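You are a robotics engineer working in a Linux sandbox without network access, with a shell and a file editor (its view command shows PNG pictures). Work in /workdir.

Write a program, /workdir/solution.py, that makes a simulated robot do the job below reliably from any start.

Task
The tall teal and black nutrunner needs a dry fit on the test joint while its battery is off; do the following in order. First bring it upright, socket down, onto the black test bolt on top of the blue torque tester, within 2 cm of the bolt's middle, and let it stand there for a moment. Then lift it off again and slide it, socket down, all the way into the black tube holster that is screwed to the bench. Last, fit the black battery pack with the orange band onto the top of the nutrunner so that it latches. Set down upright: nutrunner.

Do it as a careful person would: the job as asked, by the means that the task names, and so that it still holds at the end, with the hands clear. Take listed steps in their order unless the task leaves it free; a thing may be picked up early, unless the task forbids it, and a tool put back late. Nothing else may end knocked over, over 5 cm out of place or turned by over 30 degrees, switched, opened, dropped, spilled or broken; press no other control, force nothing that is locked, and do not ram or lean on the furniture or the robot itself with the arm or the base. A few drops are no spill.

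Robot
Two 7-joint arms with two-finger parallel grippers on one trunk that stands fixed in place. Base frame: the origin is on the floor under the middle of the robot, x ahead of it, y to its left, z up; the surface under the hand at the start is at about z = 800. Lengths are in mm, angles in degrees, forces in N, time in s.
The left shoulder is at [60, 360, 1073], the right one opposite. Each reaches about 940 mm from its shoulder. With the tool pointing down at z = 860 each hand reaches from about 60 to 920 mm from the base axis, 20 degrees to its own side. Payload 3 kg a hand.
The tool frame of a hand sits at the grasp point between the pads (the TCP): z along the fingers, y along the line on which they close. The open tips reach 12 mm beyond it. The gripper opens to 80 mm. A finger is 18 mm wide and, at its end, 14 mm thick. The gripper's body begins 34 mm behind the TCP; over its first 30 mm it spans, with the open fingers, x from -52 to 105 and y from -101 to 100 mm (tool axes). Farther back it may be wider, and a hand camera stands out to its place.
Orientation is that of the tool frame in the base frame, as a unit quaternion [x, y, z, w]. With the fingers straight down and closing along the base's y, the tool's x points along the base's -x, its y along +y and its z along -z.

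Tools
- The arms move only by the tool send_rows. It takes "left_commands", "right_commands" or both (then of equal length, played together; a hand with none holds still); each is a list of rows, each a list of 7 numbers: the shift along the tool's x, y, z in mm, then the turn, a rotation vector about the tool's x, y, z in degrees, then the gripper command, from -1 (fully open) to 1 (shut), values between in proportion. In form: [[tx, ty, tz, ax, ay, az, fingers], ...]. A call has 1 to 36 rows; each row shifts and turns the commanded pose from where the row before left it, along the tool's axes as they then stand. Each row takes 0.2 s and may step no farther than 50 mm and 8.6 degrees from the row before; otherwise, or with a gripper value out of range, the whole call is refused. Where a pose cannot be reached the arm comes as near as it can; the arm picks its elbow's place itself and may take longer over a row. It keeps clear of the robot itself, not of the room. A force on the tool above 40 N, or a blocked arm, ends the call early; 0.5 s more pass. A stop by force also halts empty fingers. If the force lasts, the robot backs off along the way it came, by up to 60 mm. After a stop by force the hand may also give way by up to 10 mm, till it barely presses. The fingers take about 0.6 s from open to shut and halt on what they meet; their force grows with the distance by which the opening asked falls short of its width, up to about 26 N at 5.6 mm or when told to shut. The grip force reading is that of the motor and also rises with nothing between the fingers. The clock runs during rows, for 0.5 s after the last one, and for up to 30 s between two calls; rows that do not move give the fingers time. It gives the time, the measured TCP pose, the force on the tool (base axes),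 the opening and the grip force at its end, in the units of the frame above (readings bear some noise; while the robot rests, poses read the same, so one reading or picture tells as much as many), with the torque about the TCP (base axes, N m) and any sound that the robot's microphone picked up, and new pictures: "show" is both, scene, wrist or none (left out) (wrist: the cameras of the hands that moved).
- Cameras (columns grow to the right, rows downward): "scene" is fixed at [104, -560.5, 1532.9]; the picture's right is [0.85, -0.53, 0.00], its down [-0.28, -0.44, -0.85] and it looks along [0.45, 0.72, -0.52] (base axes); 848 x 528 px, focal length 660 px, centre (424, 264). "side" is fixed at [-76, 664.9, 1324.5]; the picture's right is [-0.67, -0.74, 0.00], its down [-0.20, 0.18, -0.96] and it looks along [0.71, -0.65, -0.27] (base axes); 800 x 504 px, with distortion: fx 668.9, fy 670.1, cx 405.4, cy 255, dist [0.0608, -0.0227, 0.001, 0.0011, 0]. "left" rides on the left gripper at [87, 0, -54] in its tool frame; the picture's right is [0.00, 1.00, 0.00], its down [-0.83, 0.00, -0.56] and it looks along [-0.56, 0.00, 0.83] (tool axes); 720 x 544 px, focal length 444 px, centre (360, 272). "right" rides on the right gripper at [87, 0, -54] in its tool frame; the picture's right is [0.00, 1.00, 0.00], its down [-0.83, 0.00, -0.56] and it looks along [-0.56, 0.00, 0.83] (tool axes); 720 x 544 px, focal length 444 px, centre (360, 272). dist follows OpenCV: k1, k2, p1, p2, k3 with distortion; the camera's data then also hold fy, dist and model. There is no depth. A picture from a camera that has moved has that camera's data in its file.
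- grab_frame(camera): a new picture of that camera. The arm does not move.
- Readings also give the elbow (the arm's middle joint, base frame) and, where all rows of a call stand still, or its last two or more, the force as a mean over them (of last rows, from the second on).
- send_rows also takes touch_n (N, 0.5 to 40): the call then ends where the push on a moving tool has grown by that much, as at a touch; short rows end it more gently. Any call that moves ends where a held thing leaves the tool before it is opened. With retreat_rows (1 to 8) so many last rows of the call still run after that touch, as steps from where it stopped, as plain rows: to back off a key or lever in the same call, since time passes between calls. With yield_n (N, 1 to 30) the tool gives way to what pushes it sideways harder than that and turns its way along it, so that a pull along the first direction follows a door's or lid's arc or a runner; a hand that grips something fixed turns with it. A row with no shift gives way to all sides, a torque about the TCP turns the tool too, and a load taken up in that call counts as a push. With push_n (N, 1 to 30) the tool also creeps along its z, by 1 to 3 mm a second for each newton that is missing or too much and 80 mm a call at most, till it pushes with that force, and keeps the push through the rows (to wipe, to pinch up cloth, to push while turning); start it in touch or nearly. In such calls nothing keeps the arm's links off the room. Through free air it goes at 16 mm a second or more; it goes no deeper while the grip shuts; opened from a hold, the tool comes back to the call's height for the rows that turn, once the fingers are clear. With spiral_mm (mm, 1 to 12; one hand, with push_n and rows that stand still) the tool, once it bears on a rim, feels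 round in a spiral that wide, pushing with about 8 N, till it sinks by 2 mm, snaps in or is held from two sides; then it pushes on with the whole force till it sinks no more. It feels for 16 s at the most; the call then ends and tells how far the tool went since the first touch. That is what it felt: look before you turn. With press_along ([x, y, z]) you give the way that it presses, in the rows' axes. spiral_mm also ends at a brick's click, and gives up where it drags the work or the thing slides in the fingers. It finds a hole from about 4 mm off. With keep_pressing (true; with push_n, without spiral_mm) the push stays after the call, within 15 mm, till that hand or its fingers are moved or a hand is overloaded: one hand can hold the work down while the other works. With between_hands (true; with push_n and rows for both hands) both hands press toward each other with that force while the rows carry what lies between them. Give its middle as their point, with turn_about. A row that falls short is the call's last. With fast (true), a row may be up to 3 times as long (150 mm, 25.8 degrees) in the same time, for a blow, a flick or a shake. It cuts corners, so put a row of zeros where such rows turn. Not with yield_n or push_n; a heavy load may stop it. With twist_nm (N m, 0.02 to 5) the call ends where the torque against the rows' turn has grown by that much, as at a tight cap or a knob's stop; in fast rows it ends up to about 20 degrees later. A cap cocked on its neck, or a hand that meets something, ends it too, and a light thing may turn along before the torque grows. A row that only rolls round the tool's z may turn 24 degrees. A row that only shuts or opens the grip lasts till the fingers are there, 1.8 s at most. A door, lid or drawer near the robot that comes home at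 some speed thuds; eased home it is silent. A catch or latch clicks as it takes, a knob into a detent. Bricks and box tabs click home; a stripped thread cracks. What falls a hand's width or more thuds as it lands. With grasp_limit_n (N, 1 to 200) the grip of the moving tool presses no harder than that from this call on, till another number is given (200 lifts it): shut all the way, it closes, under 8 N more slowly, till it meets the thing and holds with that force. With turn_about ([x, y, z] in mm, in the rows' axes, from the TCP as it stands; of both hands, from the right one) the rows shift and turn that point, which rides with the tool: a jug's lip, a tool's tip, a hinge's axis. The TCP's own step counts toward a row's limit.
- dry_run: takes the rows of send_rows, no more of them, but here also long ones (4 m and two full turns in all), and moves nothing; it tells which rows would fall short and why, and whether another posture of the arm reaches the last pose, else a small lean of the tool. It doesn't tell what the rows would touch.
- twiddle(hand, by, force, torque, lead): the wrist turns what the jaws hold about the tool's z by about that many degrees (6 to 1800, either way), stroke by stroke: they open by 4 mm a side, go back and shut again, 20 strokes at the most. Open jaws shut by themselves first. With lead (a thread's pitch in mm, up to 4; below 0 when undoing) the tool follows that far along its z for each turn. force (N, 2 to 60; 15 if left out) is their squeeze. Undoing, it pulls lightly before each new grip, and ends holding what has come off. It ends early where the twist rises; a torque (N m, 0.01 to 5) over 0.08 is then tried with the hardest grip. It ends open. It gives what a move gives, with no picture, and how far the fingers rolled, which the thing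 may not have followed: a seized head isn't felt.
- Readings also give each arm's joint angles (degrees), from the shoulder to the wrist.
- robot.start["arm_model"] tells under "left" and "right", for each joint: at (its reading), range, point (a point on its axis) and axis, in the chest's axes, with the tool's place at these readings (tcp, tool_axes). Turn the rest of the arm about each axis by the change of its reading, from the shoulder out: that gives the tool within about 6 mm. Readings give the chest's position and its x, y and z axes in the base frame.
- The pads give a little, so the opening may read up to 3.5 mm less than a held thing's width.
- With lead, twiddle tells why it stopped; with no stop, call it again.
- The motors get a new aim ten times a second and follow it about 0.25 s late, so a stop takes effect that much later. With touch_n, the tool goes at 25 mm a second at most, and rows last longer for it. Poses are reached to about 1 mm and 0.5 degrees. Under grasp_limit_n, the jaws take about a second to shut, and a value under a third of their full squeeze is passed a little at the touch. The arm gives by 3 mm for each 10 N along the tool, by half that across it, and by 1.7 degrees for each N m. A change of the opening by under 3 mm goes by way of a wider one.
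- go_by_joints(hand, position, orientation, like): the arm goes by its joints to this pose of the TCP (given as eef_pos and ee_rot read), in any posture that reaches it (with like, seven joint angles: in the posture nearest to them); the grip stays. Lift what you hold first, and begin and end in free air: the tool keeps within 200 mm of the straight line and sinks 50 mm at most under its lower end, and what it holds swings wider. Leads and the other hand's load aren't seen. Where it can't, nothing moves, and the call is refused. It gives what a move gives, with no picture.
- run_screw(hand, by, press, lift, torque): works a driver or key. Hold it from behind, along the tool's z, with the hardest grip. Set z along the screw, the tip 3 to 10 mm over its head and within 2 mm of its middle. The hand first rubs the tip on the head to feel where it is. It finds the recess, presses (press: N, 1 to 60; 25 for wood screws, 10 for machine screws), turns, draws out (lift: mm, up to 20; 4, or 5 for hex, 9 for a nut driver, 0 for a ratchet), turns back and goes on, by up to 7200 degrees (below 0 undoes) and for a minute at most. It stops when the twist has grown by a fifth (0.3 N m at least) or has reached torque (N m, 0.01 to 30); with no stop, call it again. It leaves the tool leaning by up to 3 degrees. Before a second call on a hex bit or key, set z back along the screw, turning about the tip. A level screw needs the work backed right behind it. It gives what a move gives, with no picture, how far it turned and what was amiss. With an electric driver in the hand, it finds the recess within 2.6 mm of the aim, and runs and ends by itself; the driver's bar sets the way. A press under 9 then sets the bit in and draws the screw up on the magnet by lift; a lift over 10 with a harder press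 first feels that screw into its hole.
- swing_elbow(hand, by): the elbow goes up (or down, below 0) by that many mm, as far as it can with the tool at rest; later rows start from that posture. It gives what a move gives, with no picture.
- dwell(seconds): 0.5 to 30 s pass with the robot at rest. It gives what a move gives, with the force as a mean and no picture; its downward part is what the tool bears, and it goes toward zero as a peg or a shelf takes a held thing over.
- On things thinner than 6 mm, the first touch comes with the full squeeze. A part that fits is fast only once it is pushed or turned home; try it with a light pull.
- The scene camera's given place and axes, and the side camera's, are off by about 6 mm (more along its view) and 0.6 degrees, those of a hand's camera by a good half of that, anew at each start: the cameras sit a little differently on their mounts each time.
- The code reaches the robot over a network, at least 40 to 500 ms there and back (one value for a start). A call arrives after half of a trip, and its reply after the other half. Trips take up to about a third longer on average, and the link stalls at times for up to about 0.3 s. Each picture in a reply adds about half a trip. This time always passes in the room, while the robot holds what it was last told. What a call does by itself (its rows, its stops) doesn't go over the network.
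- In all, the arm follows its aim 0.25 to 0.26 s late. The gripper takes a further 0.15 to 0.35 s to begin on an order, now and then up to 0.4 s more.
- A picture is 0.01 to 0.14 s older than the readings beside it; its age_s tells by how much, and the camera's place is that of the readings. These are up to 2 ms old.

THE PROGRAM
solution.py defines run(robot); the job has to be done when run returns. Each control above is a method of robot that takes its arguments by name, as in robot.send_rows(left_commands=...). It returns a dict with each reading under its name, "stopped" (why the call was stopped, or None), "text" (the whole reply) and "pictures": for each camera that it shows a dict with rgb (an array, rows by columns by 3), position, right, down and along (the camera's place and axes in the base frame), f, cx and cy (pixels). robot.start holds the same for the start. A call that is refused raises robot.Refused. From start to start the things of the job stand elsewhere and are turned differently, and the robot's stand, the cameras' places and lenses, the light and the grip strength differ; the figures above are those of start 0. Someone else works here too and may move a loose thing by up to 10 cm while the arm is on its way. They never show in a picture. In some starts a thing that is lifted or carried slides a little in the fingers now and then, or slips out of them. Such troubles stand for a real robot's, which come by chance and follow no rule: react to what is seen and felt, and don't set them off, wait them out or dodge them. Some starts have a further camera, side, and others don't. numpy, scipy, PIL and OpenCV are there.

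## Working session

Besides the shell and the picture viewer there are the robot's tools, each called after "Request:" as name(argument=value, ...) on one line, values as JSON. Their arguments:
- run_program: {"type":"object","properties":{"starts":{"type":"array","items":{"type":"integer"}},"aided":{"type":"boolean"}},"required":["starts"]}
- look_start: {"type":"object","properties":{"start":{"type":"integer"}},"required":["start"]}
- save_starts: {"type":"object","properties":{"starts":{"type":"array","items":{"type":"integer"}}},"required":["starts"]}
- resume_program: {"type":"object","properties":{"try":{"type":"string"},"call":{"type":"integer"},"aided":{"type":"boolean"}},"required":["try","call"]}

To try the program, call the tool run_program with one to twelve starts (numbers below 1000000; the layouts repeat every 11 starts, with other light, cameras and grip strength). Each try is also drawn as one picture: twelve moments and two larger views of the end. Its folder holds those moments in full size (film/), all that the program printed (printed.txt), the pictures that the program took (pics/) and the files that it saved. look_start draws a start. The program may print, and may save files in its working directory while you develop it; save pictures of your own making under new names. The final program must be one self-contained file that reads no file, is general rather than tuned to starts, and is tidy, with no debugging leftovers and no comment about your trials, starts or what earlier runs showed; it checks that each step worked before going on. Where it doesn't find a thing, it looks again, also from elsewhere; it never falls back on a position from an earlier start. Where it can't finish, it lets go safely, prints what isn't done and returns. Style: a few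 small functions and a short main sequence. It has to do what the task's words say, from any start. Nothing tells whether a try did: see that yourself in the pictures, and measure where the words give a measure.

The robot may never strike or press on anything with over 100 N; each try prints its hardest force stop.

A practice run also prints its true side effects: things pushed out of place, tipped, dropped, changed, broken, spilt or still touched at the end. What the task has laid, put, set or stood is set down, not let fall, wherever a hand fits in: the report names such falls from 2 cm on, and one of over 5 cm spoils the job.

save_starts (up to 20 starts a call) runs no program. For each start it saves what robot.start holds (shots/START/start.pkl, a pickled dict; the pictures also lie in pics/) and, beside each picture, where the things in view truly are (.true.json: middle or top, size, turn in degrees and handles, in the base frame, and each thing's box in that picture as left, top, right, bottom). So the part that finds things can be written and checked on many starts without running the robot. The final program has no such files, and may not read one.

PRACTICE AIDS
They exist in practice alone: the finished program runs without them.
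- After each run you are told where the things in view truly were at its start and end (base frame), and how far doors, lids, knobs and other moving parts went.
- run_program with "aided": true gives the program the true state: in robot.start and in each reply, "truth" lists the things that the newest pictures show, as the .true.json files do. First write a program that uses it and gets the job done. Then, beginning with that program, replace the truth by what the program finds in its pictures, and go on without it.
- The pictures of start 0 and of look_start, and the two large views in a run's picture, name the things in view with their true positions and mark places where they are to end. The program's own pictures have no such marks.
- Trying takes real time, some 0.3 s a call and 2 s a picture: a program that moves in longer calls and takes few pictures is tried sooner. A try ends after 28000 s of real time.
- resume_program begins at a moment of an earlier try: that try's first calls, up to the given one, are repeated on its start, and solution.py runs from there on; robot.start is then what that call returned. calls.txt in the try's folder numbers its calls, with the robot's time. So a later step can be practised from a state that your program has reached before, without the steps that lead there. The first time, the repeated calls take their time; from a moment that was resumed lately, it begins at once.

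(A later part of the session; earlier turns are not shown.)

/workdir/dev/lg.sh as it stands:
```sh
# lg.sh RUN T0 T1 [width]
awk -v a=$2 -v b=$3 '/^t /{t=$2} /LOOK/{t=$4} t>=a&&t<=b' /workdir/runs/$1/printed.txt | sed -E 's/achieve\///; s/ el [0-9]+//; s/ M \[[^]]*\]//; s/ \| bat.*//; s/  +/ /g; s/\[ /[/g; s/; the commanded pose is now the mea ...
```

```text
truly, at the end (base frame, mm): cordless nutrunner middle [720.0, 171.0, 955.0], turned -27.0 degrees; torque tester middle [680.0, 25.0, 826.0], turned -90.0 degrees; tool holster top [720.0, 170.0, 812.0], turned -90.0 degrees; battery pack middle [721.0, 173.0, 1121.0], turned -27.0 degrees; direction switch middle [745.0, 153.0, 1077.0], slid to 0.0 (shut 0.0, open 12.0); nutrunner trigger middle [733.0, 196.0, 1014.0], slid to -0.0 (shut 0.0, open 6.0); left nest clamp middle [705.0, -370.0, 882.0], turned to 0.0 degrees (shut 0.0, open 100.0); seat pan middle [729.0, -610.0, 843.0], turned -90.0 degrees; alignment pin middle [645.0, -300.0, 827.0], turned -70.0 degrees; pallet switch middle [675.0, 355.0, 882.0], turned to 0.0 degrees (shut 0.0, open 90.0); emergency stop button middle [770.0, 340.0, 898.0], slid to 0.0 (shut 0.0, open 8.0); test bolt middle [700.0, 25.0, 856.0], turned to 0.0 degrees (shut 0.0, open 790.0); flange bolt middle [645.0, -185.0, 826.0], turned -44.0 degrees; flange bolt middle [680.0, -185.0, 826.0], turned 25.0 degrees
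truly, parts that move: direction switch slides from 0 (shut) to 12 (open) mm: 0 at the start, 0 to 0 on the way, 0 at the end; pallet switch turns from 0 (shut) to 90 (open) degrees: 0 at the start, 0 to 0 on the way, 0 at the end; emergency stop button slides from 0 (shut) to 8 (open) mm: 0 at the start, 0 to 0 on the way, 0 at the end; nutrunner trigger slides from 0 (shut) to 6 (open) mm: -0 at the start, -0 to -0 on the way, -0 at the end; slide switch turns from 0 (shut) to 90 (open) degrees: 0 at the start, 0 to 0 on the way, 0 at the end; reset button slides from 0 (shut) to 4 (open) mm: -0 at the start, -0 to -0 on the way, -0 at the end; clamp switch turns from 0 (shut) to 90 (open) degrees: 0 at the start, 0 to 0 on the way, 0 at the end; feeder switch turns from 0 (shut) to 90 (open) degrees: 0 at the start, 0 to 0 on the way, 0 at the end
                                                                                                                                                                                                                                                                                                                                                                                                                                                                                                                                                                                                                                                                                                                                                                                                                                                                                                                                                                                                                                                                                                                                                                                                                                                                                                                                                                                                                                                                                                                                                                                                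                                                                                                                                                                                                                                                                                                                                                                                                                                                                                                                                                                                                                                                                                                                                                                                                                                                                                                                                                                                           RETURNED

start 117: the program ran to its end; ended at 426 s after 164 calls; force stops 0; side effects: none; picture: runs/061_start117/film.png
truly, at the start (base frame, mm): cordless nutrunner middle [444.0, 192.0, 940.0], turned -100.0 degrees; torque tester middle [680.0, 75.0, 826.0], turned -90.0 degrees; tool holster top [720.0, 220.0, 812.0], turned -90.0 degrees; direction switch middle [433.0, 164.0, 1062.0], slid to 0.0 (shut 0.0, open 12.0); nutrunner trigger middle [471.0, 187.0, 1000.0], slid to -0.0 (shut 0.0, open 6.0); pallet switch middle [675.0, 405.0, 882.0], turned to 0.0 degrees (shut 0.0, open 90.0); slide switch middle [675.0, 495.0, 882.0], turned to 0.0 degrees (shut 0.0, open 90.0); clamp switch middle [675.0, 585.0, 882.0], turned to 0.0 degrees (shut 0.0, open 90.0)
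truly, at the end (base frame, mm): cordless nutrunner middle [720.0, 221.0, 954.0], turned -23.0 degrees; torque tester middle [680.0, 75.0, 826.0], turned -90.0 degrees; tool holster top [720.0, 220.0, 812.0], turned -90.0 degrees; battery pack middle [719.0, 223.0, 1120.0], turned -23.0 degrees; direction switch middle [744.0, 205.0, 1076.0], slid to 0.0 (shut 0.0, open 12.0); nutrunner trigger middle [730.0, 247.0, 1014.0], slid to -0.0 (shut 0.0, open 6.0); left nest clamp middle [705.0, -320.0, 882.0], turned to 0.0 degrees (shut 0.0, open 100.0); seat pan middle [729.0, -560.0, 843.0], turned -90.0 degrees; alignment pin middle [645.0, -250.0, 827.0], turned -70.0 degrees; pallet switch middle [675.0, 405.0, 882.0], turned to 0.0 degrees (shut 0.0, open 90.0); alignment pin middle [645.0, -215.0, 827.0], turned -90.0 degrees; emergency stop button middle [770.0, 390.0, 898.0], slid to 0.0 (shut 0.0, open 8.0); test bolt middle [700.0, 75.0, 856.0], turned to -0.0 degrees (shut 0.0, open 790.0)
truly, parts that move: direction switch slides from 0 (shut) to 12 (open) mm: 0 at the start, 0 to 0.1 on the way, 0 at the end; nutrunner trigger slides from 0 (shut) to 6 (open) mm: -0 at the start, -0 to -0 on the way, -0 at the end; pallet switch turns from 0 (shut) to 90 (open) degrees: 0 at the start, 0 to 0 on the way, 0 at the end; slide switch turns from 0 (shut) to 90 (open) degrees: 0 at the start, 0 to 0 on the way, 0 at the end; clamp switch turns from 0 (shut) to 90 (open) degrees: 0 at the start, 0 to 0 on the way, 0 at the end; left nest clamp turns from 0 (shut) to 100 (open) degrees: 0 at the start, 0 to 0 on the way, 0 at the end; right nest clamp turns from 0 (shut) to 100 (open) degrees: 0 at the start, 0 to 0 on the way, 0 at the end; test bolt turns from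 0 (shut) to 790 (open) degrees: 0 at the start, 0 to 0 on the way, -0 at the end
                                                                                                                                                                                                                                                                                                                                                                                                                                                                                                                                                                                                                                                                                                                                                                                                                                                                                                                                                                                                                                                                                                                                                                                                                                                                                                                                                                                                                                                                                                                                                                                                                                                                                                                                                                                                                                                                                                                                                                                                                                                                                                                                                                                                                                                                                                                                                                                                              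                                                                                                                                                                             RETURNED

start 118: the program ran to its end; ended at 557 s after 221 calls; force stops 0; side effects: none; picture: runs/061_start118/film.png
truly, at the start (base frame, mm): cordless nutrunner middle [450.0, -23.0, 940.0], turned 119.0 degrees; torque tester middle [680.0, 75.0, 826.0], turned -90.0 degrees; tool holster top [720.0, 220.0, 812.0], turned -90.0 degrees; direction switch middle [441.0, 6.0, 1062.0], slid to 0.0 (shut 0.0, open 12.0); nutrunner trigger middle [426.0, -36.0, 1000.0], slid to -0.0 (shut 0.0, open 6.0); left nest clamp middle [705.0, -319.0, 882.0], turned to 0.0 degrees (shut 0.0, open 100.0); battery pack middle [480.0, -150.0, 826.0], turned -90.0 degrees; flange bolt middle [645.0, -135.0, 826.0], turned -44.0 degrees; alignment pin middle [645.0, -215.0, 827.0], turned -90.0 degrees; alignment pin middle [645.0, -250.0, 827.0], turned -70.0 degrees; pallet switch middle [675.0, 405.0, 882.0], turned to 0.0 degrees (shut 0.0, open 90.0)
truly, at the end (base frame, mm): cordless nutrunner middle [721.0, 220.0, 955.0], turned -23.0 degrees; torque tester middle [680.0, 75.0, 826.0], turned -90.0 degrees; tool holster top [720.0, 220.0, 812.0], turned -90.0 degrees; battery pack middle [723.0, 221.0, 1121.0], turned -23.0 degrees; direction switch middle [748.0, 203.0, 1077.0], slid to 0.0 (shut 0.0, open 12.0); nutrunner trigger middle [733.0, 245.0, 1015.0], slid to -0.0 (shut 0.0, open 6.0); left nest clamp middle [705.0, -319.0, 882.0], turned to 0.0 degrees (shut 0.0, open 100.0); seat pan middle [729.0, -560.0, 843.0], turned -90.0 degrees; alignment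 pin middle [645.0, -250.0, 827.0], turned -70.0 degrees; pallet switch middle [675.0, 405.0, 882.0], turned to 0.0 degrees (shut 0.0, open 90.0); alignment pin middle [645.0, -215.0, 827.0], turned -90.0 degrees; test bolt middle [700.0, 75.0, 856.0], turned to 0.8 degrees (shut 0.0, open 790.0); emergency stop button middle [770.0, 390.0, 898.0], slid to 0.0 (shut 0.0, open 8.0); right nest clamp middle [705.0, -801.0, 882.0], turned to 0.0 degrees (shut 0.0, open 100.0)
truly, parts that move: direction switch slides from 0 (shut) to 12 (open) mm: 0 at the start, 0 to 0.1 on the way, 0 at the end; nutrunner trigger slides from 0 (shut) to 6 (open) mm: -0 at the start, -0 to -0 on the way, -0 at the end; left nest clamp turns from 0 (shut) to 100 (open) degrees: 0 at the start, 0 to 0 on the way, 0 at the end; pallet switch turns from 0 (shut) to 90 (open) degrees: 0 at the start, 0 to 0 on the way, 0 at the end; right nest clamp turns from 0 (shut) to 100 (open) degrees: 0 at the start, 0 to 0 on the way, 0 at the end; test bolt turns from 0 (shut) to 790 (open) degrees: 0 at the start, 0 to 0.8 on the way, 0.8 at the end; emergency stop button slides from 0 (shut) to 8 (open) mm: 0 at the start, 0 to 0 on the way, 0 at the end; scanner trigger slides from 0 (shut) to 4 (open) mm: -0 at the start, -0 to -0 on the way, -0 at the end
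                                                                                                                                                                                                                                                                                                                                                                                                                                                                                                                                                                                                                                                                                                                                                                                                                                                                                                                                                                                                                                                                                                                                                                                                                                                                                                                                                                                                                                                                                                                                                                                                                                                                                                                                                                                                                                                                                                                                                                                                                                                                                                                                                                                                                                                                                                                                                                                                                                                                                                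                                                                                           RETURNED

start 119: the program ran to its end; ended at 357 s after 150 calls; force stops 0; side effects: none; picture: runs/061_start119/film.png
truly, at the start (base frame, mm): cordless nutrunner middle [543.0, 344.0, 940.0], turned -151.0 degrees; torque tester middle [730.0, 125.0, 826.0], turned -90.0 degrees; tool holster top [770.0, 270.0, 812.0], turned -90.0 degrees; direction switch middle [514.0, 335.0, 1062.0], slid to 0.0 (shut 0.0, open 12.0); nutrunner trigger middle [556.0, 320.0, 1000.0], slid to -0.0 (shut 0.0, open 6.0); flange bolt middle [695.0, 5.0, 826.0], turned -90.0 degrees; battery pack middle [530.0, -100.0, 826.0], turned -90.0 degrees; flange bolt middle [695.0, -40.0, 826.0], turned -67.0 degrees; flange bolt middle [695.0, -85.0, 826.0], turned -44.0 degrees; flange bolt middle [730.0, 5.0, 826.0], turned -21.0 degrees; test bolt middle [750.0, 125.0, 856.0], turned to 0.0 degrees (shut 0.0, open 790.0); flange bolt middle [730.0, -40.0, 826.0], turned 2.0 degrees; flange bolt middle [730.0, -85.0, 826.0], turned 25.0 degrees; flange bolt middle [765.0, 5.0, 826.0], turned 48.0 degrees; bolt tray middle [730.0, -40.0, 818.0], turned -90.0 degrees; flange bolt middle [765.0, -40.0, 826.0], turned 71.0 degrees
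truly, at the end (base frame, mm): cordless nutrunner middle [770.0, 271.0, 955.0], turned -23.0 degrees; torque tester middle [730.0, 125.0, 826.0], turned -90.0 degrees; tool holster top [770.0, 270.0, 812.0], turned -90.0 degrees; battery pack middle [769.0, 273.0, 1121.0], turned -23.0 degrees; direction switch middle [794.0, 256.0, 1077.0], slid to 0.0 (shut 0.0, open 12.0); nutrunner trigger middle [780.0, 297.0, 1015.0], slid to -0.0 (shut 0.0, open 6.0); seat pan middle [779.0, -510.0, 843.0], turned -90.0 degrees; left nest clamp middle [755.0, -270.0, 882.0], turned to 0.0 degrees (shut 0.0, open 100.0); pallet switch middle [725.0, 455.0, 882.0], turned to 0.0 degrees (shut 0.0, open 90.0); right nest clamp middle [755.0, -751.0, 882.0], turned to 0.0 degrees (shut 0.0, open 100.0); emergency stop button middle [820.0, 440.0, 898.0], slid to 0.0 (shut 0.0, open 8.0); test bolt middle [750.0, 125.0, 856.0], turned to 0.0 degrees (shut 0.0, open 790.0); alignment pin middle [695.0, -200.0, 827.0], turned -70.0 degrees
truly, parts that move: direction switch slides from 0 (shut) to 12 (open) mm: 0 at the start, 0 to 0 on the way, 0 at the end; nutrunner trigger slides from 0 (shut) to 6 (open) mm: -0 at the start, -0 to -0 on the way, -0 at the end; test bolt turns from 0 (shut) to 790 (open) degrees: 0 at the start, 0 to 0 on the way, 0 at the end; left nest clamp turns from 0 (shut) to 100 (open) degrees: 0 at the start, 0 to 0 on the way, 0 at the end; right nest clamp turns from 0 (shut) to 100 (open) degrees: 0 at the start, 0 to 0 on the way, 0 at the end; pallet switch turns from 0 (shut) to 90 (open) degrees: 0 at the start, 0 to 0 on the way, 0 at the end; emergency stop button slides from 0 (shut) to 8 (open) mm: 0 at the start, 0 to 0 on the way, 0 at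 the end; scanner trigger slides from 0 (shut) to 4 (open) mm: -0 at the start, -0 to -0 on the way, -0 at the end
                                                                                                                                                                                                                                                                                                                                                                                                                                                                                                                                                                                                                                                                                                                                                                                                                                                                                                                                                                                                                                                                                                                                                                                                                                                                                                                                                                                                                                                                                                                                                                                                                                                                                                                                                                                                                                                                                                                                                                                                                                                                                                                                                                                                                                                                                                                                                                             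                                                                                                                                                                                                              RETURNED

start 120: the program ran to its end; ended at 424 s after 156 calls; force stops 0; side effects: none; picture: runs/061_start120/film.png
truly, at the start (base frame, mm): cordless nutrunner middle [586.0, 94.0, 940.0], turned -107.0 degrees; torque tester middle [680.0, 75.0, 826.0], turned -90.0 degrees; tool holster top [720.0, 220.0, 812.0], turned -90.0 degrees; direction switch middle [572.0, 68.0, 1062.0], slid to 0.0 (shut 0.0, open 12.0); nutrunner trigger middle [612.0, 86.0, 1000.0], slid to -0.0 (shut 0.0, open 6.0); pallet switch middle [675.0, 405.0, 882.0], turned to 0.0 degrees (shut 0.0, open 90.0); left nest clamp middle [705.0, -319.0, 882.0], turned to 0.0 degrees (shut 0.0, open 100.0); flange bolt middle [645.0, -135.0, 826.0], turned -44.0 degrees; flange bolt middle [680.0, -135.0, 826.0], turned 25.0 degrees; emergency stop button middle [770.0, 390.0, 898.0], slid to 0.0 (shut 0.0, open 8.0); flange bolt middle [645.0, -90.0, 826.0], turned -67.0 degrees; flange bolt middle [680.0, -90.0, 826.0], turned 2.0 degrees; alignment pin middle [645.0, -215.0, 827.0], turned -90.0 degrees; flange bolt middle [715.0, -90.0, 826.0], turned 71.0 degrees; alignment pin middle [645.0, -250.0, 827.0], turned -70.0 degrees; test bolt middle [700.0, 75.0, 856.0], turned to 0.0 degrees (shut 0.0, open 790.0)
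truly, at the end (base frame, mm): cordless nutrunner middle [720.0, 221.0, 955.0], turned -23.0 degrees; torque tester middle [680.0, 75.0, 826.0], turned -90.0 degrees; tool holster top [720.0, 220.0, 812.0], turned -90.0 degrees; battery pack middle [720.0, 224.0, 1121.0], turned -23.0 degrees; direction switch middle [745.0, 206.0, 1077.0], slid to 0.0 (shut 0.0, open 12.0); nutrunner trigger middle [731.0, 247.0, 1014.0], slid to -0.0 (shut 0.0, open 6.0); left nest clamp middle [705.0, -319.0, 882.0], turned to 0.0 degrees (shut 0.0, open 100.0); seat pan middle [729.0, -560.0, 843.0], turned -90.0 degrees; alignment pin middle [645.0, -250.0, 827.0], turned -70.0 degrees; pallet switch middle [675.0, 405.0, 882.0], turned to 0.0 degrees (shut 0.0, open 90.0); alignment pin middle [645.0, -215.0, 827.0], turned -90.0 degrees; emergency stop button middle [770.0, 390.0, 898.0], slid to 0.0 (shut 0.0, open 8.0); test bolt middle [700.0, 75.0, 856.0], turned to -0.0 degrees (shut 0.0, open 790.0); right nest clamp middle [705.0, -801.0, 882.0], turned to 0.0 degrees (shut 0.0, open 100.0)
truly, parts that move: direction switch slides from 0 (shut) to 12 (open) mm: 0 at the start, 0 to 0 on the way, 0 at the end; nutrunner trigger slides from 0 (shut) to 6 (open) mm: -0 at the start, -0 to -0 on the way, -0 at the end; pallet switch turns from 0 (shut) to 90 (open) degrees: 0 at the start, 0 to 0 on the way, 0 at the end; left nest clamp turns from 0 (shut) to 100 (open) degrees: 0 at the start, 0 to 0 on the way, 0 at the end; emergency stop button slides from 0 (shut) to 8 (open) mm: 0 at the start, 0 to 0 on the way, 0 at the end; test bolt turns from 0 (shut) to 790 (open) degrees: 0 at the start, 0 to 0 on the way, -0 at the end; right nest clamp turns from 0 (shut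) to 100 (open) degrees: 0 at the start, 0 to 0 on the way, 0 at the end; slide switch turns from 0 (shut) to 90 (open) degrees: 0 at the start, 0 to 0 on the way, 0 at the end
                                                                                                                                                                                                                                                                                                                                                                                                                                                                                                                                                                                                                                                                                                                                                                                                                                                                                                                                                                                                                                                                                                                                                                                                                                                                                                                                                                                                                                                                                                                                                                                                                                                                                                                                                                                                                                                                                                                                                                                                                                                                                                                                                                                                                                                                                                               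                                                                                                                                                                                                                                                                            RETURNED

start 121: the program ran to its end; ended at 371 s after 156 calls; force stops 0; side effects: none; picture: runs/061_start121/film.png
truly, at the start (base frame, mm): cordless nutrunner middle [418.0, 140.0, 940.0], turned -103.0 degrees; torque tester middle [680.0, 75.0, 826.0], turned -90.0 degrees; tool holster top [720.0, 220.0, 812.0], turned -90.0 degrees; direction switch middle [405.0, 113.0, 1062.0], slid to 0.0 (shut 0.0, open 12.0); nutrunner trigger middle [444.0, 134.0, 1000.0], slid to -0.0 (shut 0.0, open 6.0); battery pack middle [480.0, -150.0, 826.0], turned -90.0 degrees; flange bolt middle [645.0, -135.0, 826.0], turned -44.0 degrees; flange bolt middle [645.0, -90.0, 826.0], turned -67.0 degrees; flange bolt middle [645.0, -45.0, 826.0], turned -90.0 degrees; flange bolt middle [680.0, -135.0, 826.0], turned 25.0 degrees; flange bolt middle [680.0, -90.0, 826.0], turned 2.0 degrees; flange bolt middle [680.0, -45.0, 826.0], turned -21.0 degrees; alignment pin middle [645.0, -215.0, 827.0], turned -90.0 degrees; bolt tray middle [680.0, -90.0, 818.0], turned -90.0 degrees; left nest clamp middle [705.0, -320.0, 882.0], turned to 0.0 degrees (shut 0.0, open 100.0); flange bolt middle [715.0, -90.0, 826.0], turned 71.0 degrees
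truly, at the end (base frame, mm): cordless nutrunner middle [721.0, 221.0, 955.0], turned -23.0 degrees; torque tester middle [680.0, 75.0, 826.0], turned -90.0 degrees; tool holster top [720.0, 220.0, 812.0], turned -90.0 degrees; battery pack middle [721.0, 222.0, 1121.0], turned -22.0 degrees; direction switch middle [746.0, 205.0, 1077.0], slid to 0.0 (shut 0.0, open 12.0); nutrunner trigger middle [731.0, 246.0, 1014.0], slid to -0.0 (shut 0.0, open 6.0); seat pan middle [729.0, -560.0, 843.0], turned -90.0 degrees; pallet switch middle [675.0, 405.0, 882.0], turned to 0.0 degrees (shut 0.0, open 90.0); emergency stop button middle [770.0, 390.0, 898.0], slid to 0.0 (shut 0.0, open 8.0); test bolt middle [700.0, 75.0, 856.0], turned to 0.0 degrees (shut 0.0, open 790.0); right nest clamp middle [705.0, -801.0, 882.0], turned to 0.0 degrees (shut 0.0, open 100.0)
truly, parts that move: direction switch slides from 0 (shut) to 12 (open) mm: 0 at the start, 0 to 0.1 on the way, 0 at the end; nutrunner trigger slides from 0 (shut) to 6 (open) mm: -0 at the start, -0 to -0 on the way, -0 at the end; left nest clamp turns from 0 (shut) to 100 (open) degrees: 0 at the start, 0 to 0 on the way, 0 at the end; right nest clamp turns from 0 (shut) to 100 (open) degrees: 0 at the start, 0 to 0 on the way, 0 at the end; test bolt turns from 0 (shut) to 790 (open) degrees: 0 at the start, 0 to 0 on the way, 0 at the end; pallet switch turns from 0 (shut) to 90 (open) degrees: 0 at the start, 0 to 0 on the way, 0 at the end; emergency stop button slides from 0 (shut) to 8 (open) mm: 0 at the start, 0 to 0 on the way, 0 at the end; scanner trigger slides from 0 (shut) to 4 (open) mm: -0 at the start, -0 to -0 on the way, -0 at the end
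                                                                                                                                                                                                                                                                                                                                                                                                                                                                                                                                                                                                                                                                                                                                                                                                                                                                                                                                                                                                                                                                                                                                                                                                                                                                                                                                                                                                                                                                                                                                                                                                                                                                                                                                                                                                                                                                                                                                                                                                                                                                                                                                                                                                                                                                                                                                                                                                                                                                                                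                                                                                           RETURNED

start 122: the program ran to its end; ended at 900 s after 263 calls; force stops 0; side effects: none; picture: runs/061_start122/film.png
truly, at the start (base frame, mm): cordless nutrunner middle [606.0, 155.0, 940.0], turned -34.0 degrees; torque tester middle [680.0, 125.0, 826.0], turned -90.0 degrees; tool holster top [720.0, 270.0, 812.0], turned -90.0 degrees; direction switch middle [627.0, 134.0, 1062.0], slid to 0.0 (shut 0.0, open 12.0); nutrunner trigger middle [621.0, 177.0, 1000.0], slid to -0.0 (shut 0.0, open 6.0); pallet switch middle [675.0, 455.0, 882.0], turned to 0.0 degrees (shut 0.0, open 90.0); flange bolt middle [645.0, -85.0, 826.0], turned -44.0 degrees; flange bolt middle [645.0, -40.0, 826.0], turned -67.0 degrees; flange bolt middle [680.0, -85.0, 826.0], turned 25.0 degrees; flange bolt middle [680.0, -40.0, 826.0], turned 2.0 degrees; flange bolt middle [645.0, 5.0, 826.0], turned -90.0 degrees; left nest clamp middle [705.0, -270.0, 882.0], turned to 0.0 degrees (shut 0.0, open 100.0); flange bolt middle [680.0, 5.0, 826.0], turned -21.0 degrees; flange bolt middle [715.0, -40.0, 826.0], turned 71.0 degrees; flange bolt middle [715.0, 5.0, 826.0], turned 48.0 degrees; emergency stop button middle [770.0, 440.0, 898.0], slid to 0.0 (shut 0.0, open 8.0)
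truly, at the end (base frame, mm): cordless nutrunner middle [557.0, 182.0, 825.0], turned 56.0 degrees; torque tester middle [680.0, 125.0, 826.0], turned -90.0 degrees; tool holster top [720.0, 270.0, 812.0], turned -90.0 degrees; seat pan middle [729.0, -510.0, 843.0], turned -90.0 degrees; left nest clamp middle [705.0, -270.0, 882.0], turned to 0.0 degrees (shut 0.0, open 100.0); right nest clamp middle [705.0, -751.0, 882.0], turned to 0.0 degrees (shut 0.0, open 100.0); pallet switch middle [675.0, 455.0, 882.0], turned to 0.0 degrees (shut 0.0, open 90.0); alignment pin middle [645.0, -200.0, 827.0], turned -70.0 degrees; nutrunner trigger middle [566.0, 247.0, 829.0], slid to -0.0 (shut 0.0, open 6.0); emergency stop button middle [770.0, 440.0, 898.0], slid to 0.0 (shut 0.0, open 8.0)
truly, parts that move: direction switch slides from 0 (shut) to 12 (open) mm: 0 at the start, 0 to 5.9 on the way, 5.9 at the end; nutrunner trigger slides from 0 (shut) to 6 (open) mm: -0 at the start, -0 to -0 on the way, -0 at the end; pallet switch turns from 0 (shut) to 90 (open) degrees: 0 at the start, 0 to 0 on the way, 0 at the end; left nest clamp turns from 0 (shut) to 100 (open) degrees: 0 at the start, 0 to 0 on the way, 0 at the end; emergency stop button slides from 0 (shut) to 8 (open) mm: 0 at the start, 0 to 0 on the way, 0 at the end; right nest clamp turns from 0 (shut) to 100 (open) degrees: 0 at the start, 0 to 0 on the way, 0 at the end; slide switch turns from 0 (shut) to 90 (open) degrees: 0 at the start, 0 to 0 on the way, 0 at the end; test bolt turns from 0 (shut) to 790 (open) degrees: 0 at the start, 0 to 0 on the way, -0 at the end
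                                                                                                                                                                                                                                                                                                                                                                                                                                                                                                                                                                                                                                                                                                                                                                                                                                                                                                                                                                                                                                                                                                                                                                                                                                                                                                                                                                                                                                                                                                                                                                                                                                                                                                                                                                                                                                                                                                                                                                                                                                                                                                                                                                                                                                                                                                                                                                                                                                                                                                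                                                                                           RETURNED

start 123: the program ran to its end; ended at 522 s after 225 calls; force stops 0; side effects: none; picture: runs/061_start123/film.png
truly, at the start (base frame, mm): cordless nutrunner middle [357.0, 190.0, 940.0], turned 133.0 degrees; torque tester middle [630.0, 75.0, 826.0], turned -90.0 degrees; tool holster top [670.0, 220.0, 812.0], turned -90.0 degrees; direction switch middle [341.0, 216.0, 1062.0], slid to 0.0 (shut 0.0, open 12.0); nutrunner trigger middle [337.0, 172.0, 1000.0], slid to -0.0 (shut 0.0, open 6.0); pallet switch middle [625.0, 405.0, 882.0], turned to 0.0 degrees (shut 0.0, open 90.0); slide switch middle [625.0, 495.0, 882.0], turned to 0.0 degrees (shut 0.0, open 90.0); emergency stop button middle [720.0, 390.0, 898.0], slid to 0.0 (shut 0.0, open 8.0); clamp switch middle [625.0, 585.0, 882.0], turned to 0.0 degrees (shut 0.0, open 90.0); reset button middle [715.0, 495.0, 876.0], slid to -0.0 (shut 0.0, open 4.0); feeder switch middle [715.0, 585.0, 882.0], turned to 0.0 degrees (shut 0.0, open 90.0)
truly, at the end (base frame, mm): cordless nutrunner middle [671.0, 221.0, 954.0], turned -22.0 degrees; torque tester middle [630.0, 75.0, 826.0], turned -90.0 degrees; tool holster top [670.0, 220.0, 812.0], turned -90.0 degrees; battery pack middle [672.0, 224.0, 1120.0], turned -22.0 degrees; direction switch middle [696.0, 207.0, 1076.0], slid to 0.3 (shut 0.0, open 12.0); nutrunner trigger middle [681.0, 247.0, 1014.0], slid to -0.0 (shut 0.0, open 6.0); left nest clamp middle [655.0, -319.0, 882.0], turned to 0.0 degrees (shut 0.0, open 100.0); seat pan middle [679.0, -560.0, 843.0], turned -90.0 degrees; pallet switch middle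 [625.0, 405.0, 882.0], turned to 0.0 degrees (shut 0.0, open 90.0); alignment pin middle [595.0, -215.0, 827.0], turned -90.0 degrees; right nest clamp middle [655.0, -801.0, 882.0], turned to 0.0 degrees (shut 0.0, open 100.0); emergency stop button middle [720.0, 390.0, 898.0], slid to 0.0 (shut 0.0, open 8.0); test bolt middle [650.0, 75.0, 856.0], turned to 0.5 degrees (shut 0.0, open 790.0)
truly, parts that move: direction switch slides from 0 (shut) to 12 (open) mm: 0 at the start, 0 to 0.3 on the way, 0.3 at the end; nutrunner trigger slides from 0 (shut) to 6 (open) mm: -0 at the start, -0 to -0 on the way, -0 at the end; pallet switch turns from 0 (shut) to 90 (open) degrees: 0 at the start, 0 to 0 on the way, 0 at the end; slide switch turns from 0 (shut) to 90 (open) degrees: 0 at the start, 0 to 0 on the way, 0 at the end; emergency stop button slides from 0 (shut) to 8 (open) mm: 0 at the start, 0 to 0 on the way, 0 at the end; clamp switch turns from 0 (shut) to 90 (open) degrees: 0 at the start, 0 to 0 on the way, 0 at the end; reset button slides from 0 (shut) to 4 (open) mm: -0 at the start, -0 to -0 on the way, -0 at the end; feeder switch turns from 0 (shut) to 90 (open) degrees: 0 at the start, 0 to 0 on the way, 0 at the end
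                                                                                                                                                                                                                                                                                                                                                                                                                                                                                                                                                                                                                                                                                                                                                                                                                                                                                                                                                                                                                                                                                                                                                                                                                                                                                                                                                                                                                                                                                                                                                                                                                                                                                                                                                                                                                                                                                                                                                                                                                                                                                                                                                                                                                                                                                                                                                                                                                                                                                                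                                                                                           RETURNED

start 124: the program ran to its end; ended at 490 s after 208 calls; force stops 0; side effects: none; picture: runs/061_start124/film.png
truly, at the start (base frame, mm): cordless nutrunner middle [489.0, 30.0, 940.0], turned 113.0 degrees; torque tester middle [730.0, 75.0, 826.0], turned -90.0 degrees; tool holster top [770.0, 220.0, 812.0], turned -90.0 degrees; direction switch middle [483.0, 59.0, 1062.0], slid to 0.0 (shut 0.0, open 12.0); nutrunner trigger middle [464.0, 19.0, 1000.0], slid to -0.0 (shut 0.0, open 6.0); battery pack middle [530.0, -150.0, 826.0], turned -90.0 degrees; pallet switch middle [725.0, 405.0, 882.0], turned to 0.0 degrees (shut 0.0, open 90.0); left nest clamp middle [755.0, -319.0, 882.0], turned to 0.0 degrees (shut 0.0, open 100.0); flange bolt middle [695.0, -135.0, 826.0], turned -44.0 degrees; flange bolt middle [695.0, -90.0, 826.0], turned -67.0 degrees; alignment pin middle [695.0, -215.0, 827.0], turned -90.0 degrees; flange bolt middle [730.0, -135.0, 826.0], turned 25.0 degrees; alignment pin middle [695.0, -250.0, 827.0], turned -70.0 degrees; emergency stop button middle [820.0, 390.0, 898.0], slid to 0.0 (shut 0.0, open 8.0); flange bolt middle [730.0, -90.0, 826.0], turned 2.0 degrees; flange bolt middle [695.0, -45.0, 826.0], turned -90.0 degrees
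truly, at the end (base frame, mm): cordless nutrunner middle [770.0, 221.0, 956.0], turned -26.0 degrees; torque tester middle [730.0, 75.0, 826.0], turned -90.0 degrees; tool holster top [770.0, 220.0, 812.0], turned -90.0 degrees; battery pack middle [769.0, 224.0, 1122.0], turned -26.0 degrees; direction switch middle [793.0, 205.0, 1078.0], slid to 0.1 (shut 0.0, open 12.0); nutrunner trigger middle [781.0, 246.0, 1015.0], slid to -0.0 (shut 0.0, open 6.0); left nest clamp middle [755.0, -319.0, 882.0], turned to 0.0 degrees (shut 0.0, open 100.0); seat pan middle [779.0, -560.0, 843.0], turned -90.0 degrees; pallet switch middle [725.0, 405.0, 882.0], turned to 0.0 degrees (shut 0.0, open 90.0); alignment pin middle [695.0, -250.0, 827.0], turned -70.0 degrees; emergency stop button middle [820.0, 390.0, 898.0], slid to 0.0 (shut 0.0, open 8.0); test bolt middle [750.0, 75.0, 856.0], turned to 0.0 degrees (shut 0.0, open 790.0); alignment pin middle [695.0, -215.0, 827.0], turned -90.0 degrees; right nest clamp middle [755.0, -801.0, 882.0], turned to 0.0 degrees (shut 0.0, open 100.0)
truly, parts that move: direction switch slides from 0 (shut) to 12 (open) mm: 0 at the start, 0 to 0.1 on the way, 0.1 at the end; nutrunner trigger slides from 0 (shut) to 6 (open) mm: -0 at the start, -0 to -0 on the way, -0 at the end; pallet switch turns from 0 (shut) to 90 (open) degrees: 0 at the start, 0 to 0 on the way, 0 at the end; left nest clamp turns from 0 (shut) to 100 (open) degrees: 0 at the start, 0 to 0 on the way, 0 at the end; emergency stop button slides from 0 (shut) to 8 (open) mm: 0 at the start, 0 to 0 on the way, 0 at the end; slide switch turns from 0 (shut) to 90 (open) degrees: 0 at the start, 0 to 0 on the way, 0 at the end; right nest clamp turns from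 0 (shut) to 100 (open) degrees: 0 at the start, 0 to 0 on the way, 0 at the end; test bolt turns from 0 (shut) to 790 (open) degrees: 0 at the start, 0 to 0 on the way, 0 at the end
                                                                                                                                                                                                                                                                                                                                                                                                                                                                                                                                                                                                                                                                                                                                                                                                                                                                                                                                                                                                                                                                                                                                                                                                                                                                                                                                                                                                                                                                                                                                                                                                                                                                                                                                                                                                                                                                                                                                                                                                                                                                                                                                                                                                                                                                                                         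                                                                                                                                                                                                                                                                                  RETURNED

start 125: the program ran to its end; ended at 362 s after 148 calls; force stops 0; side effects: none; picture: runs/061_start125/film.png
truly, at the start (base frame, mm): cordless nutrunner middle [399.0, 296.0, 940.0], turned -179.0 degrees; torque tester middle [680.0, 125.0, 826.0], turned -90.0 degrees; tool holster top [720.0, 270.0, 812.0], turned -90.0 degrees; direction switch middle [369.0, 302.0, 1062.0], slid to 0.0 (shut 0.0, open 12.0); nutrunner trigger middle [399.0, 269.0, 1000.0], slid to -0.0 (shut 0.0, open 6.0)
truly, at the end (base frame, mm): cordless nutrunner middle [720.0, 271.0, 954.0], turned -23.0 degrees; torque tester middle [680.0, 125.0, 826.0], turned -90.0 degrees; tool holster top [720.0, 270.0, 812.0], turned -90.0 degrees; battery pack middle [719.0, 273.0, 1120.0], turned -23.0 degrees; direction switch middle [744.0, 256.0, 1076.0], slid to 0.1 (shut 0.0, open 12.0); nutrunner trigger middle [730.0, 297.0, 1014.0], slid to -0.0 (shut 0.0, open 6.0); seat pan middle [729.0, -510.0, 843.0], turned -90.0 degrees; left nest clamp middle [705.0, -269.0, 882.0], turned to 0.0 degrees (shut 0.0, open 100.0); right nest clamp middle [705.0, -751.0, 882.0], turned to 0.0 degrees (shut 0.0, open 100.0); pallet switch middle [675.0, 455.0, 882.0], turned to 0.0 degrees (shut 0.0, open 90.0); emergency stop button middle [770.0, 440.0, 898.0], slid to 0.0 (shut 0.0, open 8.0); test bolt middle [700.0, 125.0, 856.0], turned to 0.0 degrees (shut 0.0, open 790.0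); alignment pin middle [645.0, -200.0, 827.0], turned -70.0 degrees
truly, parts that move: direction switch slides from 0 (shut) to 12 (open) mm: 0 at the start, 0 to 0.2 on the way, 0.1 at the end; nutrunner trigger slides from 0 (shut) to 6 (open) mm: -0 at the start, -0 to -0 on the way, -0 at the end; left nest clamp turns from 0 (shut) to 100 (open) degrees: 0 at the start, 0 to 0 on the way, 0 at the end; right nest clamp turns from 0 (shut) to 100 (open) degrees: 0 at the start, 0 to 0 on the way, 0 at the end; test bolt turns from 0 (shut) to 790 (open) degrees: 0 at the start, 0 to 0 on the way, 0 at the end; pallet switch turns from 0 (shut) to 90 (open) degrees: 0 at the start, 0 to 0 on the way, 0 at the end; emergency stop button slides from 0 (shut) to 8 (open) mm: 0 at the start, 0 to 0 on the way, 0 at the end; scanner trigger slides from 0 (shut) to 4 (open) mm: -0 at the start, -0 to -0 on the way, -0 at the end
                                                                                                                                                                                                                                                                                                                                                                                                                                                                                                                                                                                                                                                                                                                                                                                                                                                                                                                                                                                                                                                                                                                                                                                                                                                                                                                                                                                                                                                                                                              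                                                                                                                                                                                                                                                                                                                                                                                                                                                                                                                                                                                                                                                                                                                                                                                                                                                                                                                                                                                                                                                                             RETURNED
```

```bash
cd /workdir; python dev/brief.py 061 200; sh dev/lg.sh 061_start122 40 330 250 | grep -v "part/wait\|open/wait" | head -90
```

```text
== 061_start114 RETURNED ['491.1'] hold62 p6 p1 hold62 p33 p0 p1 hold50 SLIP fit_battery/carry/move [375s #30] battery slipped out of the left hand. hold49 SNAP
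== 061_start115 RETURNED ['472.2'] hold61 p6 p0 hold62 p0 p0 hold50 SLIP fit_battery/carry/move [356s #30] battery slipped out of the left hand. hold49 SNAP
== 061_start116 RETURNED ['365.4'] hold62 p-1 hold61 p33 p-7 p0 hold50 SNAP
== 061_start117 RETURNED ['425.5'] [50s #4] N could not be grasped where it was seen. hold62 p6 p0 hold61 p-1 p-1 hold49 SNAP
== 061_start118 RETURNED ['556.8'] hold62 p-1 p5 p6 p0 hold62 p-1 p0 hold49 SLIP fit_battery/carry/move [364s #31] battery slipped out of the left hand. hold49 SLIP fit_battery/carry/move [437s #37] battery slipped out of the left hand
== 061_start119 RETURNED ['357.3'] hold61 p0 hold62 p-1 p0 hold49 SNAP
== 061_start120 RETURNED ['424.0'] hold62 p6 p0 hold62 p-2 p-1 hold50 SNAP
== 061_start121 RETURNED ['371.1'] hold62 p6 p6 p0 hold62 p-1 p0 hold50 SNAP
== 061_start122 RETURNED ['900.1'] hold62 p6 p6 p0 hold62 p34 p34 [225s #23] N slipped out of the left hand. down [339s #30] N is not to be seen. [396s #35] N is not to be seen. [453s #40] N is not to be seen. [509s #45] N is not to be
== 061_start123 RETURNED ['522.1'] hold62 p-1 p5 p5 p6 p6 p-1 p0 hold61 p4 p32 p-2 p-1 hold49 SNAP
== 061_start124 RETURNED ['490.0'] hold62 SLIP dry_fit/bring/carry/move [90s #7] N slipped out of the left hand. down hold62 p5 p0 hold62 p0 p2 hold50 SNAP
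== 061_start125 RETURNED ['362.0'] hold61 p5 p-1 hold62 p-6 p-2 hold50 SNAP
t 41.1 dry_fit/take_hold/reach_for/move [607.4 153.5 1170.4] yaw -33 F [0.2 0. 0.1] gap 80.0 0.0 
 LOOK 4 t 41.9 lift_nutrunner/take_hold/reach_for | cor [606.0, 155.0, 940.0] -34.0 0
 fit nutrunner 0.81 0.48 [606.2 154.8 800. ] yaw -33.7 tilt 0.0
t 44.5 dry_fit/take_hold/reach_for/move [606.9 155.3 1170. ] yaw -34 F [0. -0. 0.3] gap 80.0 0.0 
t 48.4 dry_fit/take_hold/reach_for/move [607.3 155.7 1114.9] yaw -34 F [-0.2 -0.2 0. ] gap 80.0 0.1 
 LOOK 5 t 49.1 lift_nutrunner/take_hold/reach_for | cor [606.0, 155.0, 940.0] -34.0 0
 fit nutrunner 0.78 0.57 [606.2 155. 800.4] yaw -34.0 tilt 0.0
t 51.8 dry_fit/take_hold/reach_for/move [607.3 155.8 1114.9] yaw -34 F [-0.1 0.3 -0.1] gap 80.0 0.1 
t 55.6 dry_fit/take_hold/reach_for/move [606.9 156.1 1060.1] yaw -34 F [0. -0.1 0. ] gap 80.0 0.0 
t 57.6 dry_fit/lift_nutrunner/reach_for/hold/wait [606.7 156. 1060.2] yaw -34 F [0. -0.1 -0. ] gap 62.2 36.8 
t 59.9 lift_nutrunner/carry/move [606.6 156. 1060.1] yaw -22 F [0.6 0.2 0.3] gap 62.2 37.2 
 LOOK 6 t 60.7 dry_fit/lift_nutrunner/look_at_load | cor [607.0, 156.0, 940.0] -21.0 0
 near 0.84 0 [606.3 155.8 800.3] yaw -21.1 tilt 0.1
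 held [28. -1.4 258.3] 1.03
t 63.4 dry_fit/lift_nutrunner/post [567.2 52.7 1010.8] yaw 69 F [-0.3 0.5 0.1] gap 79.9 0.0 [24 16 6 127 135 61 -156]
t 66.6 lift_nutrunner/post/move [586.2 106.7 991. ] yaw 69 F [0. 0. -0.3] gap 79.9 0.2 [27 25 8 117 138 58 -158]
t 69.8 lift_nutrunner/post/move [607. 155. 990.3] yaw 69 F [0. 0.1 -0. ] gap 79.9 0.0 [30 32 8 107 139 53 -157]
t 74.3 dry_fit/bring/carry/move [606.1 156.8 1169.7] yaw -22 F [0.3 -0.1 -8.2] gap 62.2 36.8 | other F [0.2 -1. 0.3] gap 46.3 [30 21 9 106 135 44 -148]
 LOOK 7 t 75.1 lift_nutrunner/bring/look_at_load | cor [606.0, 157.0, 1049.0] -21.0 0
 near 0.80 29 [606. 156.6 910. ] yaw -20.8 tilt 0.1
 held [27.7 -1.4 258.1] 0.30
t 79.0 dry_fit/bring/carry/move [607.2 156.1 1170.1] yaw -22 F [0. 0.2 -8.2] gap 62.2 36.2 | other F [-0.1 0.6 0.3] gap 46.3 [30 21 9 106 135 44 -148]
t 81.6 bring/carry/move [700.4 123.8 1159.2] yaw -29 F [0.1 0.3 -8.2] gap 62.2 36.8 | other F [0.7 -0.6 -0.8] gap 46.3 [28 30 6 93 134 42 -146]
 LOOK 8 t 82.3 dry_fit/bring/look_at_load | cor [700.0, 124.0, 1039.0] -29.0 0
 near 0.82 17 [700.7 124.5 899.5] yaw -28.3 tilt 0.1
 held [27.1 -0.3 258.3] 1.26
t 85.8 bring/carry/move [700.6 124.1 1158.9] yaw -29 F [-0.3 -0.1 -8.7] gap 62.2 35.9 | other F [-0.4 0.1 0.4] gap 46.3 [28 30 6 93 134 42 -146]
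t 88.1 dry_fit/stand_on_bolt/bring/carry/move [700.6 124.6 1126.9] yaw -29 F [-0.2 -0.2 -8.7] gap 62.2 37.0 | other F [0.3 0.2 0.2] gap 46.3 [28 33 6 94 136 44 -149]
 LOOK 9 t 88.9 dry_fit/lower_into/bring/look_at_load | cor [701.0, 125.0, 1007.0] -28.0 0
 near 0.81 8 [700. 125.3 866.7] yaw -28.1 tilt 0.3
 held [27.9 -0.6 258.7] 0.98
t 91.9 dry_fit/stand_on_bolt/bring/carry/move [700.1 124. 1126.2] yaw -28 F [0.2 0.1 -8.5] gap 62.2 37.3 | other F [0.1 0.5 -0.5] gap 46.3 [28 33 6 94 136 44 -149]
t 93.9 dry_fit/lower_into/shift/move [699.3 124.4 1120.4] yaw -28 F [-0.8 -0.4 -8.9] gap 62.2 36.5 STOP ['stopped in row 7 (left hand): touch'] | other F [-0.2 -0.2 0.1] gap 46.3 [28 33 6 94 136 45 -149]
 probe [-1. -0.8 5.5]
t 96.3 dry_fit/stand_on_bolt/bring/carry/move [700.8 124.3 1127. ] yaw -28 F [-0.2 -0.1 -8.8] gap 62.2 36.7 | other F [-0.1 0.1 -0.9] gap 46.3 [28 33 6 94 136 44 -149]
 LOOK 10 t 97.1 dry_fit/lower_into/bring/look_at_load | cor [701.0, 124.0, 1007.0] -28.0 0
 near 0.81 2 [701.2 123.4 866.7] yaw -28.1 tilt 0.3
 held [28.2 -0.5 258.8] 0.29
t 99.7 dry_fit/stand_on_bolt/bring/carry/move [699.3 123.8 1128.2] yaw -28 F [0.3 0.1 -8.5] gap 62.2 37.4 | other F [-0.4 -0.1 0.7] gap 46.3 [28 33 6 94 136 44 -149]
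t 101.8 dry_fit/lower_into/shift/move [700.1 124.5 1121.3] yaw -28 F [-0.5 0.4 -8.3] gap 62.2 36.7 STOP ['stopped in row 8 (left hand): touch'] | other F [0. 0. -0.6] gap 46.3 [28 34 6 94 136 45 -149]
 probe [0.2 1.9 6.3]
t 104.2 dry_fit/stand_on_bolt/bring/carry/move [699.5 124.5 1126.4] yaw -28 F [-0.5 0.1 -8.2] gap 62.2 36.0 | other F [-0.2 0. 0.2] gap 46.3 [28 33 6 94 136 44 -148]
 LOOK 11 t 105.0 dry_fit/lower_into/bring/look_at_load | cor [700.0, 124.0, 1006.0] -28.0 0
 near 0.83 0 [700.8 124.3 866.1] yaw -28.0 tilt 0.2
 held [28.4 -1.1 258.7] 0.66
t 107.5 dry_fit/stand_on_bolt/bring/carry/move [699.7 125.2 1127.8] yaw -28 F [0.1 -0.1 -8.5] gap 62.2 37.5 | other F [-0.4 -1.1 -0.5] gap 46.3 [28 33 6 94 136 44 -149]
t 110.5 dry_fit/lower_into/shift/move [699.5 124.6 1115.3] yaw -28 F [-0.8 0.3 -8.1] gap 62.2 37.2 STOP ['stopped in row 12 (left hand): touch'] | other F [0.1 0.2 0.6] gap 46.3 [28 34 6 94 137 45 -151]
 probe [-0.8 -0.5 0.2]
t 113.7 dry_fit/stand_on_bolt/let_go/force/wait [699.7 124.5 1115.5] yaw -28 F [-0.1 -0.1 -8.4] gap 62.2 37.0 | other F [0.4 0.2 0.5] gap 58.0 [28 34 6 94 137 45 -151]
t 115.3 dry_fit/stand_on_bolt/let_go/shift/move [699.5 125.1 1115.3] yaw -28 F [-0.4 -0.4 -6.7] gap 62.2 36.8 | other F [-0.2 1. -0.1] gap 58.0 [28 34 6 94 136 45 -149]
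t 116.7 dry_fit/stand_on_bolt/let_go/force/wait [699.5 125.2 1115.3] yaw -28 F [-0.1 -0.6 -6.4] gap 62.2 37.4 | other F [0.2 -1.4 -0.2] gap 58.0 [28 34 6 94 136 45 -149]
t 118.0 dry_fit/stand_on_bolt/let_go/shift/move [699.7 125. 1115.3] yaw -28 F [-0.2 -0.6 -3.4] gap 62.2 36.7 | other F [-0.9 0.1 0.4] gap 58.0 [28 34 6 94 137 44 -150]
t 119.4 dry_fit/stand_on_bolt/let_go/force/wait [699.7 125. 1115.3] yaw -28 F [-0.4 -0.5 -3. ] gap 62.2 36.8 | other F [0. -0.4 -0.3] gap 58.0 [28 34 6 94 137 44 -150]
t 120.6 dry_fit/stand_on_bolt/let_go/shift/move [698.8 124.5 1115.2] yaw -28 F [0.3 -0. -0.6] gap 62.2 37.1 | other F [-0.8 0.2 0. ] gap 58.0 [28 34 6 94 137 45 -150]
t 122.0 dry_fit/stand_on_bolt/let_go/force/wait [698.8 124.5 1115.2] yaw -28 F [0.2 -0. 0.1] gap 62.2 37.3 | other F [-0.1 -0.2 0.8] gap 58.0 [28 34 6 94 137 45 -150]
 LOOK 12 t 130.3 stand_on_bolt/stands_free/see_at | cor [701.0, 125.0, 995.0] -28.0 0
 near 0.82 0 [700.8 124.8 855.1] yaw -27.4 tilt 0.2
t 135.3 dry_fit/withdraw/shift/move [648. 27.5 1044.5] yaw 62 F [0.2 -0.1 -0. ] gap 80.1 0.0 [22 19 4 117 135 55 -152]
t 137.3 dry_fit/leave_standing/withdraw [559.6 -480.4 1129.5] yaw 15 F [0.5 -0.1 0.2] gap 80.1 0.1 [-4 -20 -19 151 129 50 -149]
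t 140.1 dry_fit/leave_standing/step_off [699.2 124.6 1118.6] yaw -28 F [-0.2 0. -0.2] gap 80.1 0.1 
 LOOK 13 t 140.9 dry_fit/leave_standing/see_at | cor [701.0, 125.0, 995.0] -28.0 0
 near 0.87 0 [700.2 124.5 855. ] yaw -27.6 tilt 0.3
t 142.4 dry_fit/leave_standing/move [702.3 125.7 1118.6] yaw -28 F [0.1 0.1 0.1] gap 80.1 0.1 
t 147.4 leave_standing/rise/move [701.8 126.5 1169.7] yaw -28 F [-0.1 0.2 0.1] gap 80.1 0.1 
 LOOK 14 t 151.7 dry_fit/see_at | cor [701.0, 125.0, 995.0] -28.0 0
 near 0.81 0 [700. 124.2 855.1] yaw -27.8 tilt 0.3
t 154.2 holster/take_hold/reach_for/move [701.6 126.3 1170.1] yaw -28 F [-0.1 0. -0. ] gap 80.1 0.0 
 LOOK 15 t 155.0 lift_nutrunner/take_hold/reach_for | cor [701.0, 125.0, 995.0] -28.0 0
 fit nutrunner 0.81 0.43 [700. 124.2 855.1] yaw -27.8 tilt 0.3
t 157.7 holster/take_hold/reach_for/move [701. 125.6 1170.1] yaw -27 F [-0.4 -0.3 0. ] gap 80.1 0.1 
t 160.1 holster/take_hold/reach_for/move [702.1 125.3 1170.2] yaw -28 F [-0.1 0.1 -0.2] gap 80.1 0.1 
 LOOK 16 t 160.8 lift_nutrunner/take_hold/reach_for | cor [701.0, 125.0, 995.0] -28.0 0
 fit nutrunner 0.79 0.45 [700.1 124. 855.2] yaw -27.8 tilt 0.3
t 163.5 holster/take_hold/reach_for/move [701.5 126.1 1170. ] yaw -28 F [-0.5 0.1 0.4] gap 80.1 0.0 
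t 167.3 holster/take_hold/reach_for/move [701. 126.1 1115. ] yaw -28 F [0. -0.1 -0.3] gap 80.1 0.1 
t 169.3 holster/lift_nutrunner/reach_for/hold/wait [701. 126.1 1115.2] yaw -28 F [-0.1 -0.2 0.1] gap 62.0 37.3 
 LOOK 17 t 170.0 holster/lift_nutrunner/look_at_load | cor [701.0, 125.0, 995.0] -28.0 0
 near 0.90 0 [700.3 124.7 855.1] yaw -27.5 tilt 0.5
 held [26.3 -1.2 258.8] 0.71
t 172.8 holster/lift_nutrunner/post [650.8 27.4 1066.1] yaw 62 F [-0.2 0.5 0.7] gap 80.1 0.1 [29 17 -2 116 134 54 -148]
t 175.9 lift_nutrunner/post/move [675.9 78.4 1044.9] yaw 63 F [0.1 -0.1 0.2] gap 80.1 0.0 [33 26 -4 106 136 52 -148]
t 179.1 lift_nutrunner/post/move [701.4 124.9 1045.9] yaw 63 F [0.4 -0.1 0.3] gap 80.1 0.1 [35 34 -3 94 137 47 -146]
t 183.2 holster/bring/carry/move [701.2 126.1 1169.7] yaw -28 F [-0.3 0.2 -8.2] gap 65.2 36.8 | other F [0.5 -0.1 0.4] gap 46.0 [36 30 -3 93 134 43 -141]
 LOOK 18 t 184.0 lift_nutrunner/bring/look_at_load | cor [718.0, 143.0, 1040.0] -28.0 11
 near 0.84 14 [735.2 161.9 903.2] yaw -25.9 tilt 10.6
 held [12.6 49. 266.4] 52.60
t 187.2 holster/bring/carry/move [703. 125.8 1181.2] yaw -29 F [-0.2 0.2 -8.6] gap 65.1 36.5 | other F [0.5 0.7 0. ] gap 46.2 [36 30 -3 93 134 43 -141]
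 LOOK 19 t 188.0 lift_nutrunner/bring/look_at_load | cor [702.0, 125.0, 1049.0] -29.0 0
 near 0.79 47 [702.7 123.6 910. ] yaw -27.8 tilt 0.4
 held [11.9 49.4 266.5] 0.79
```

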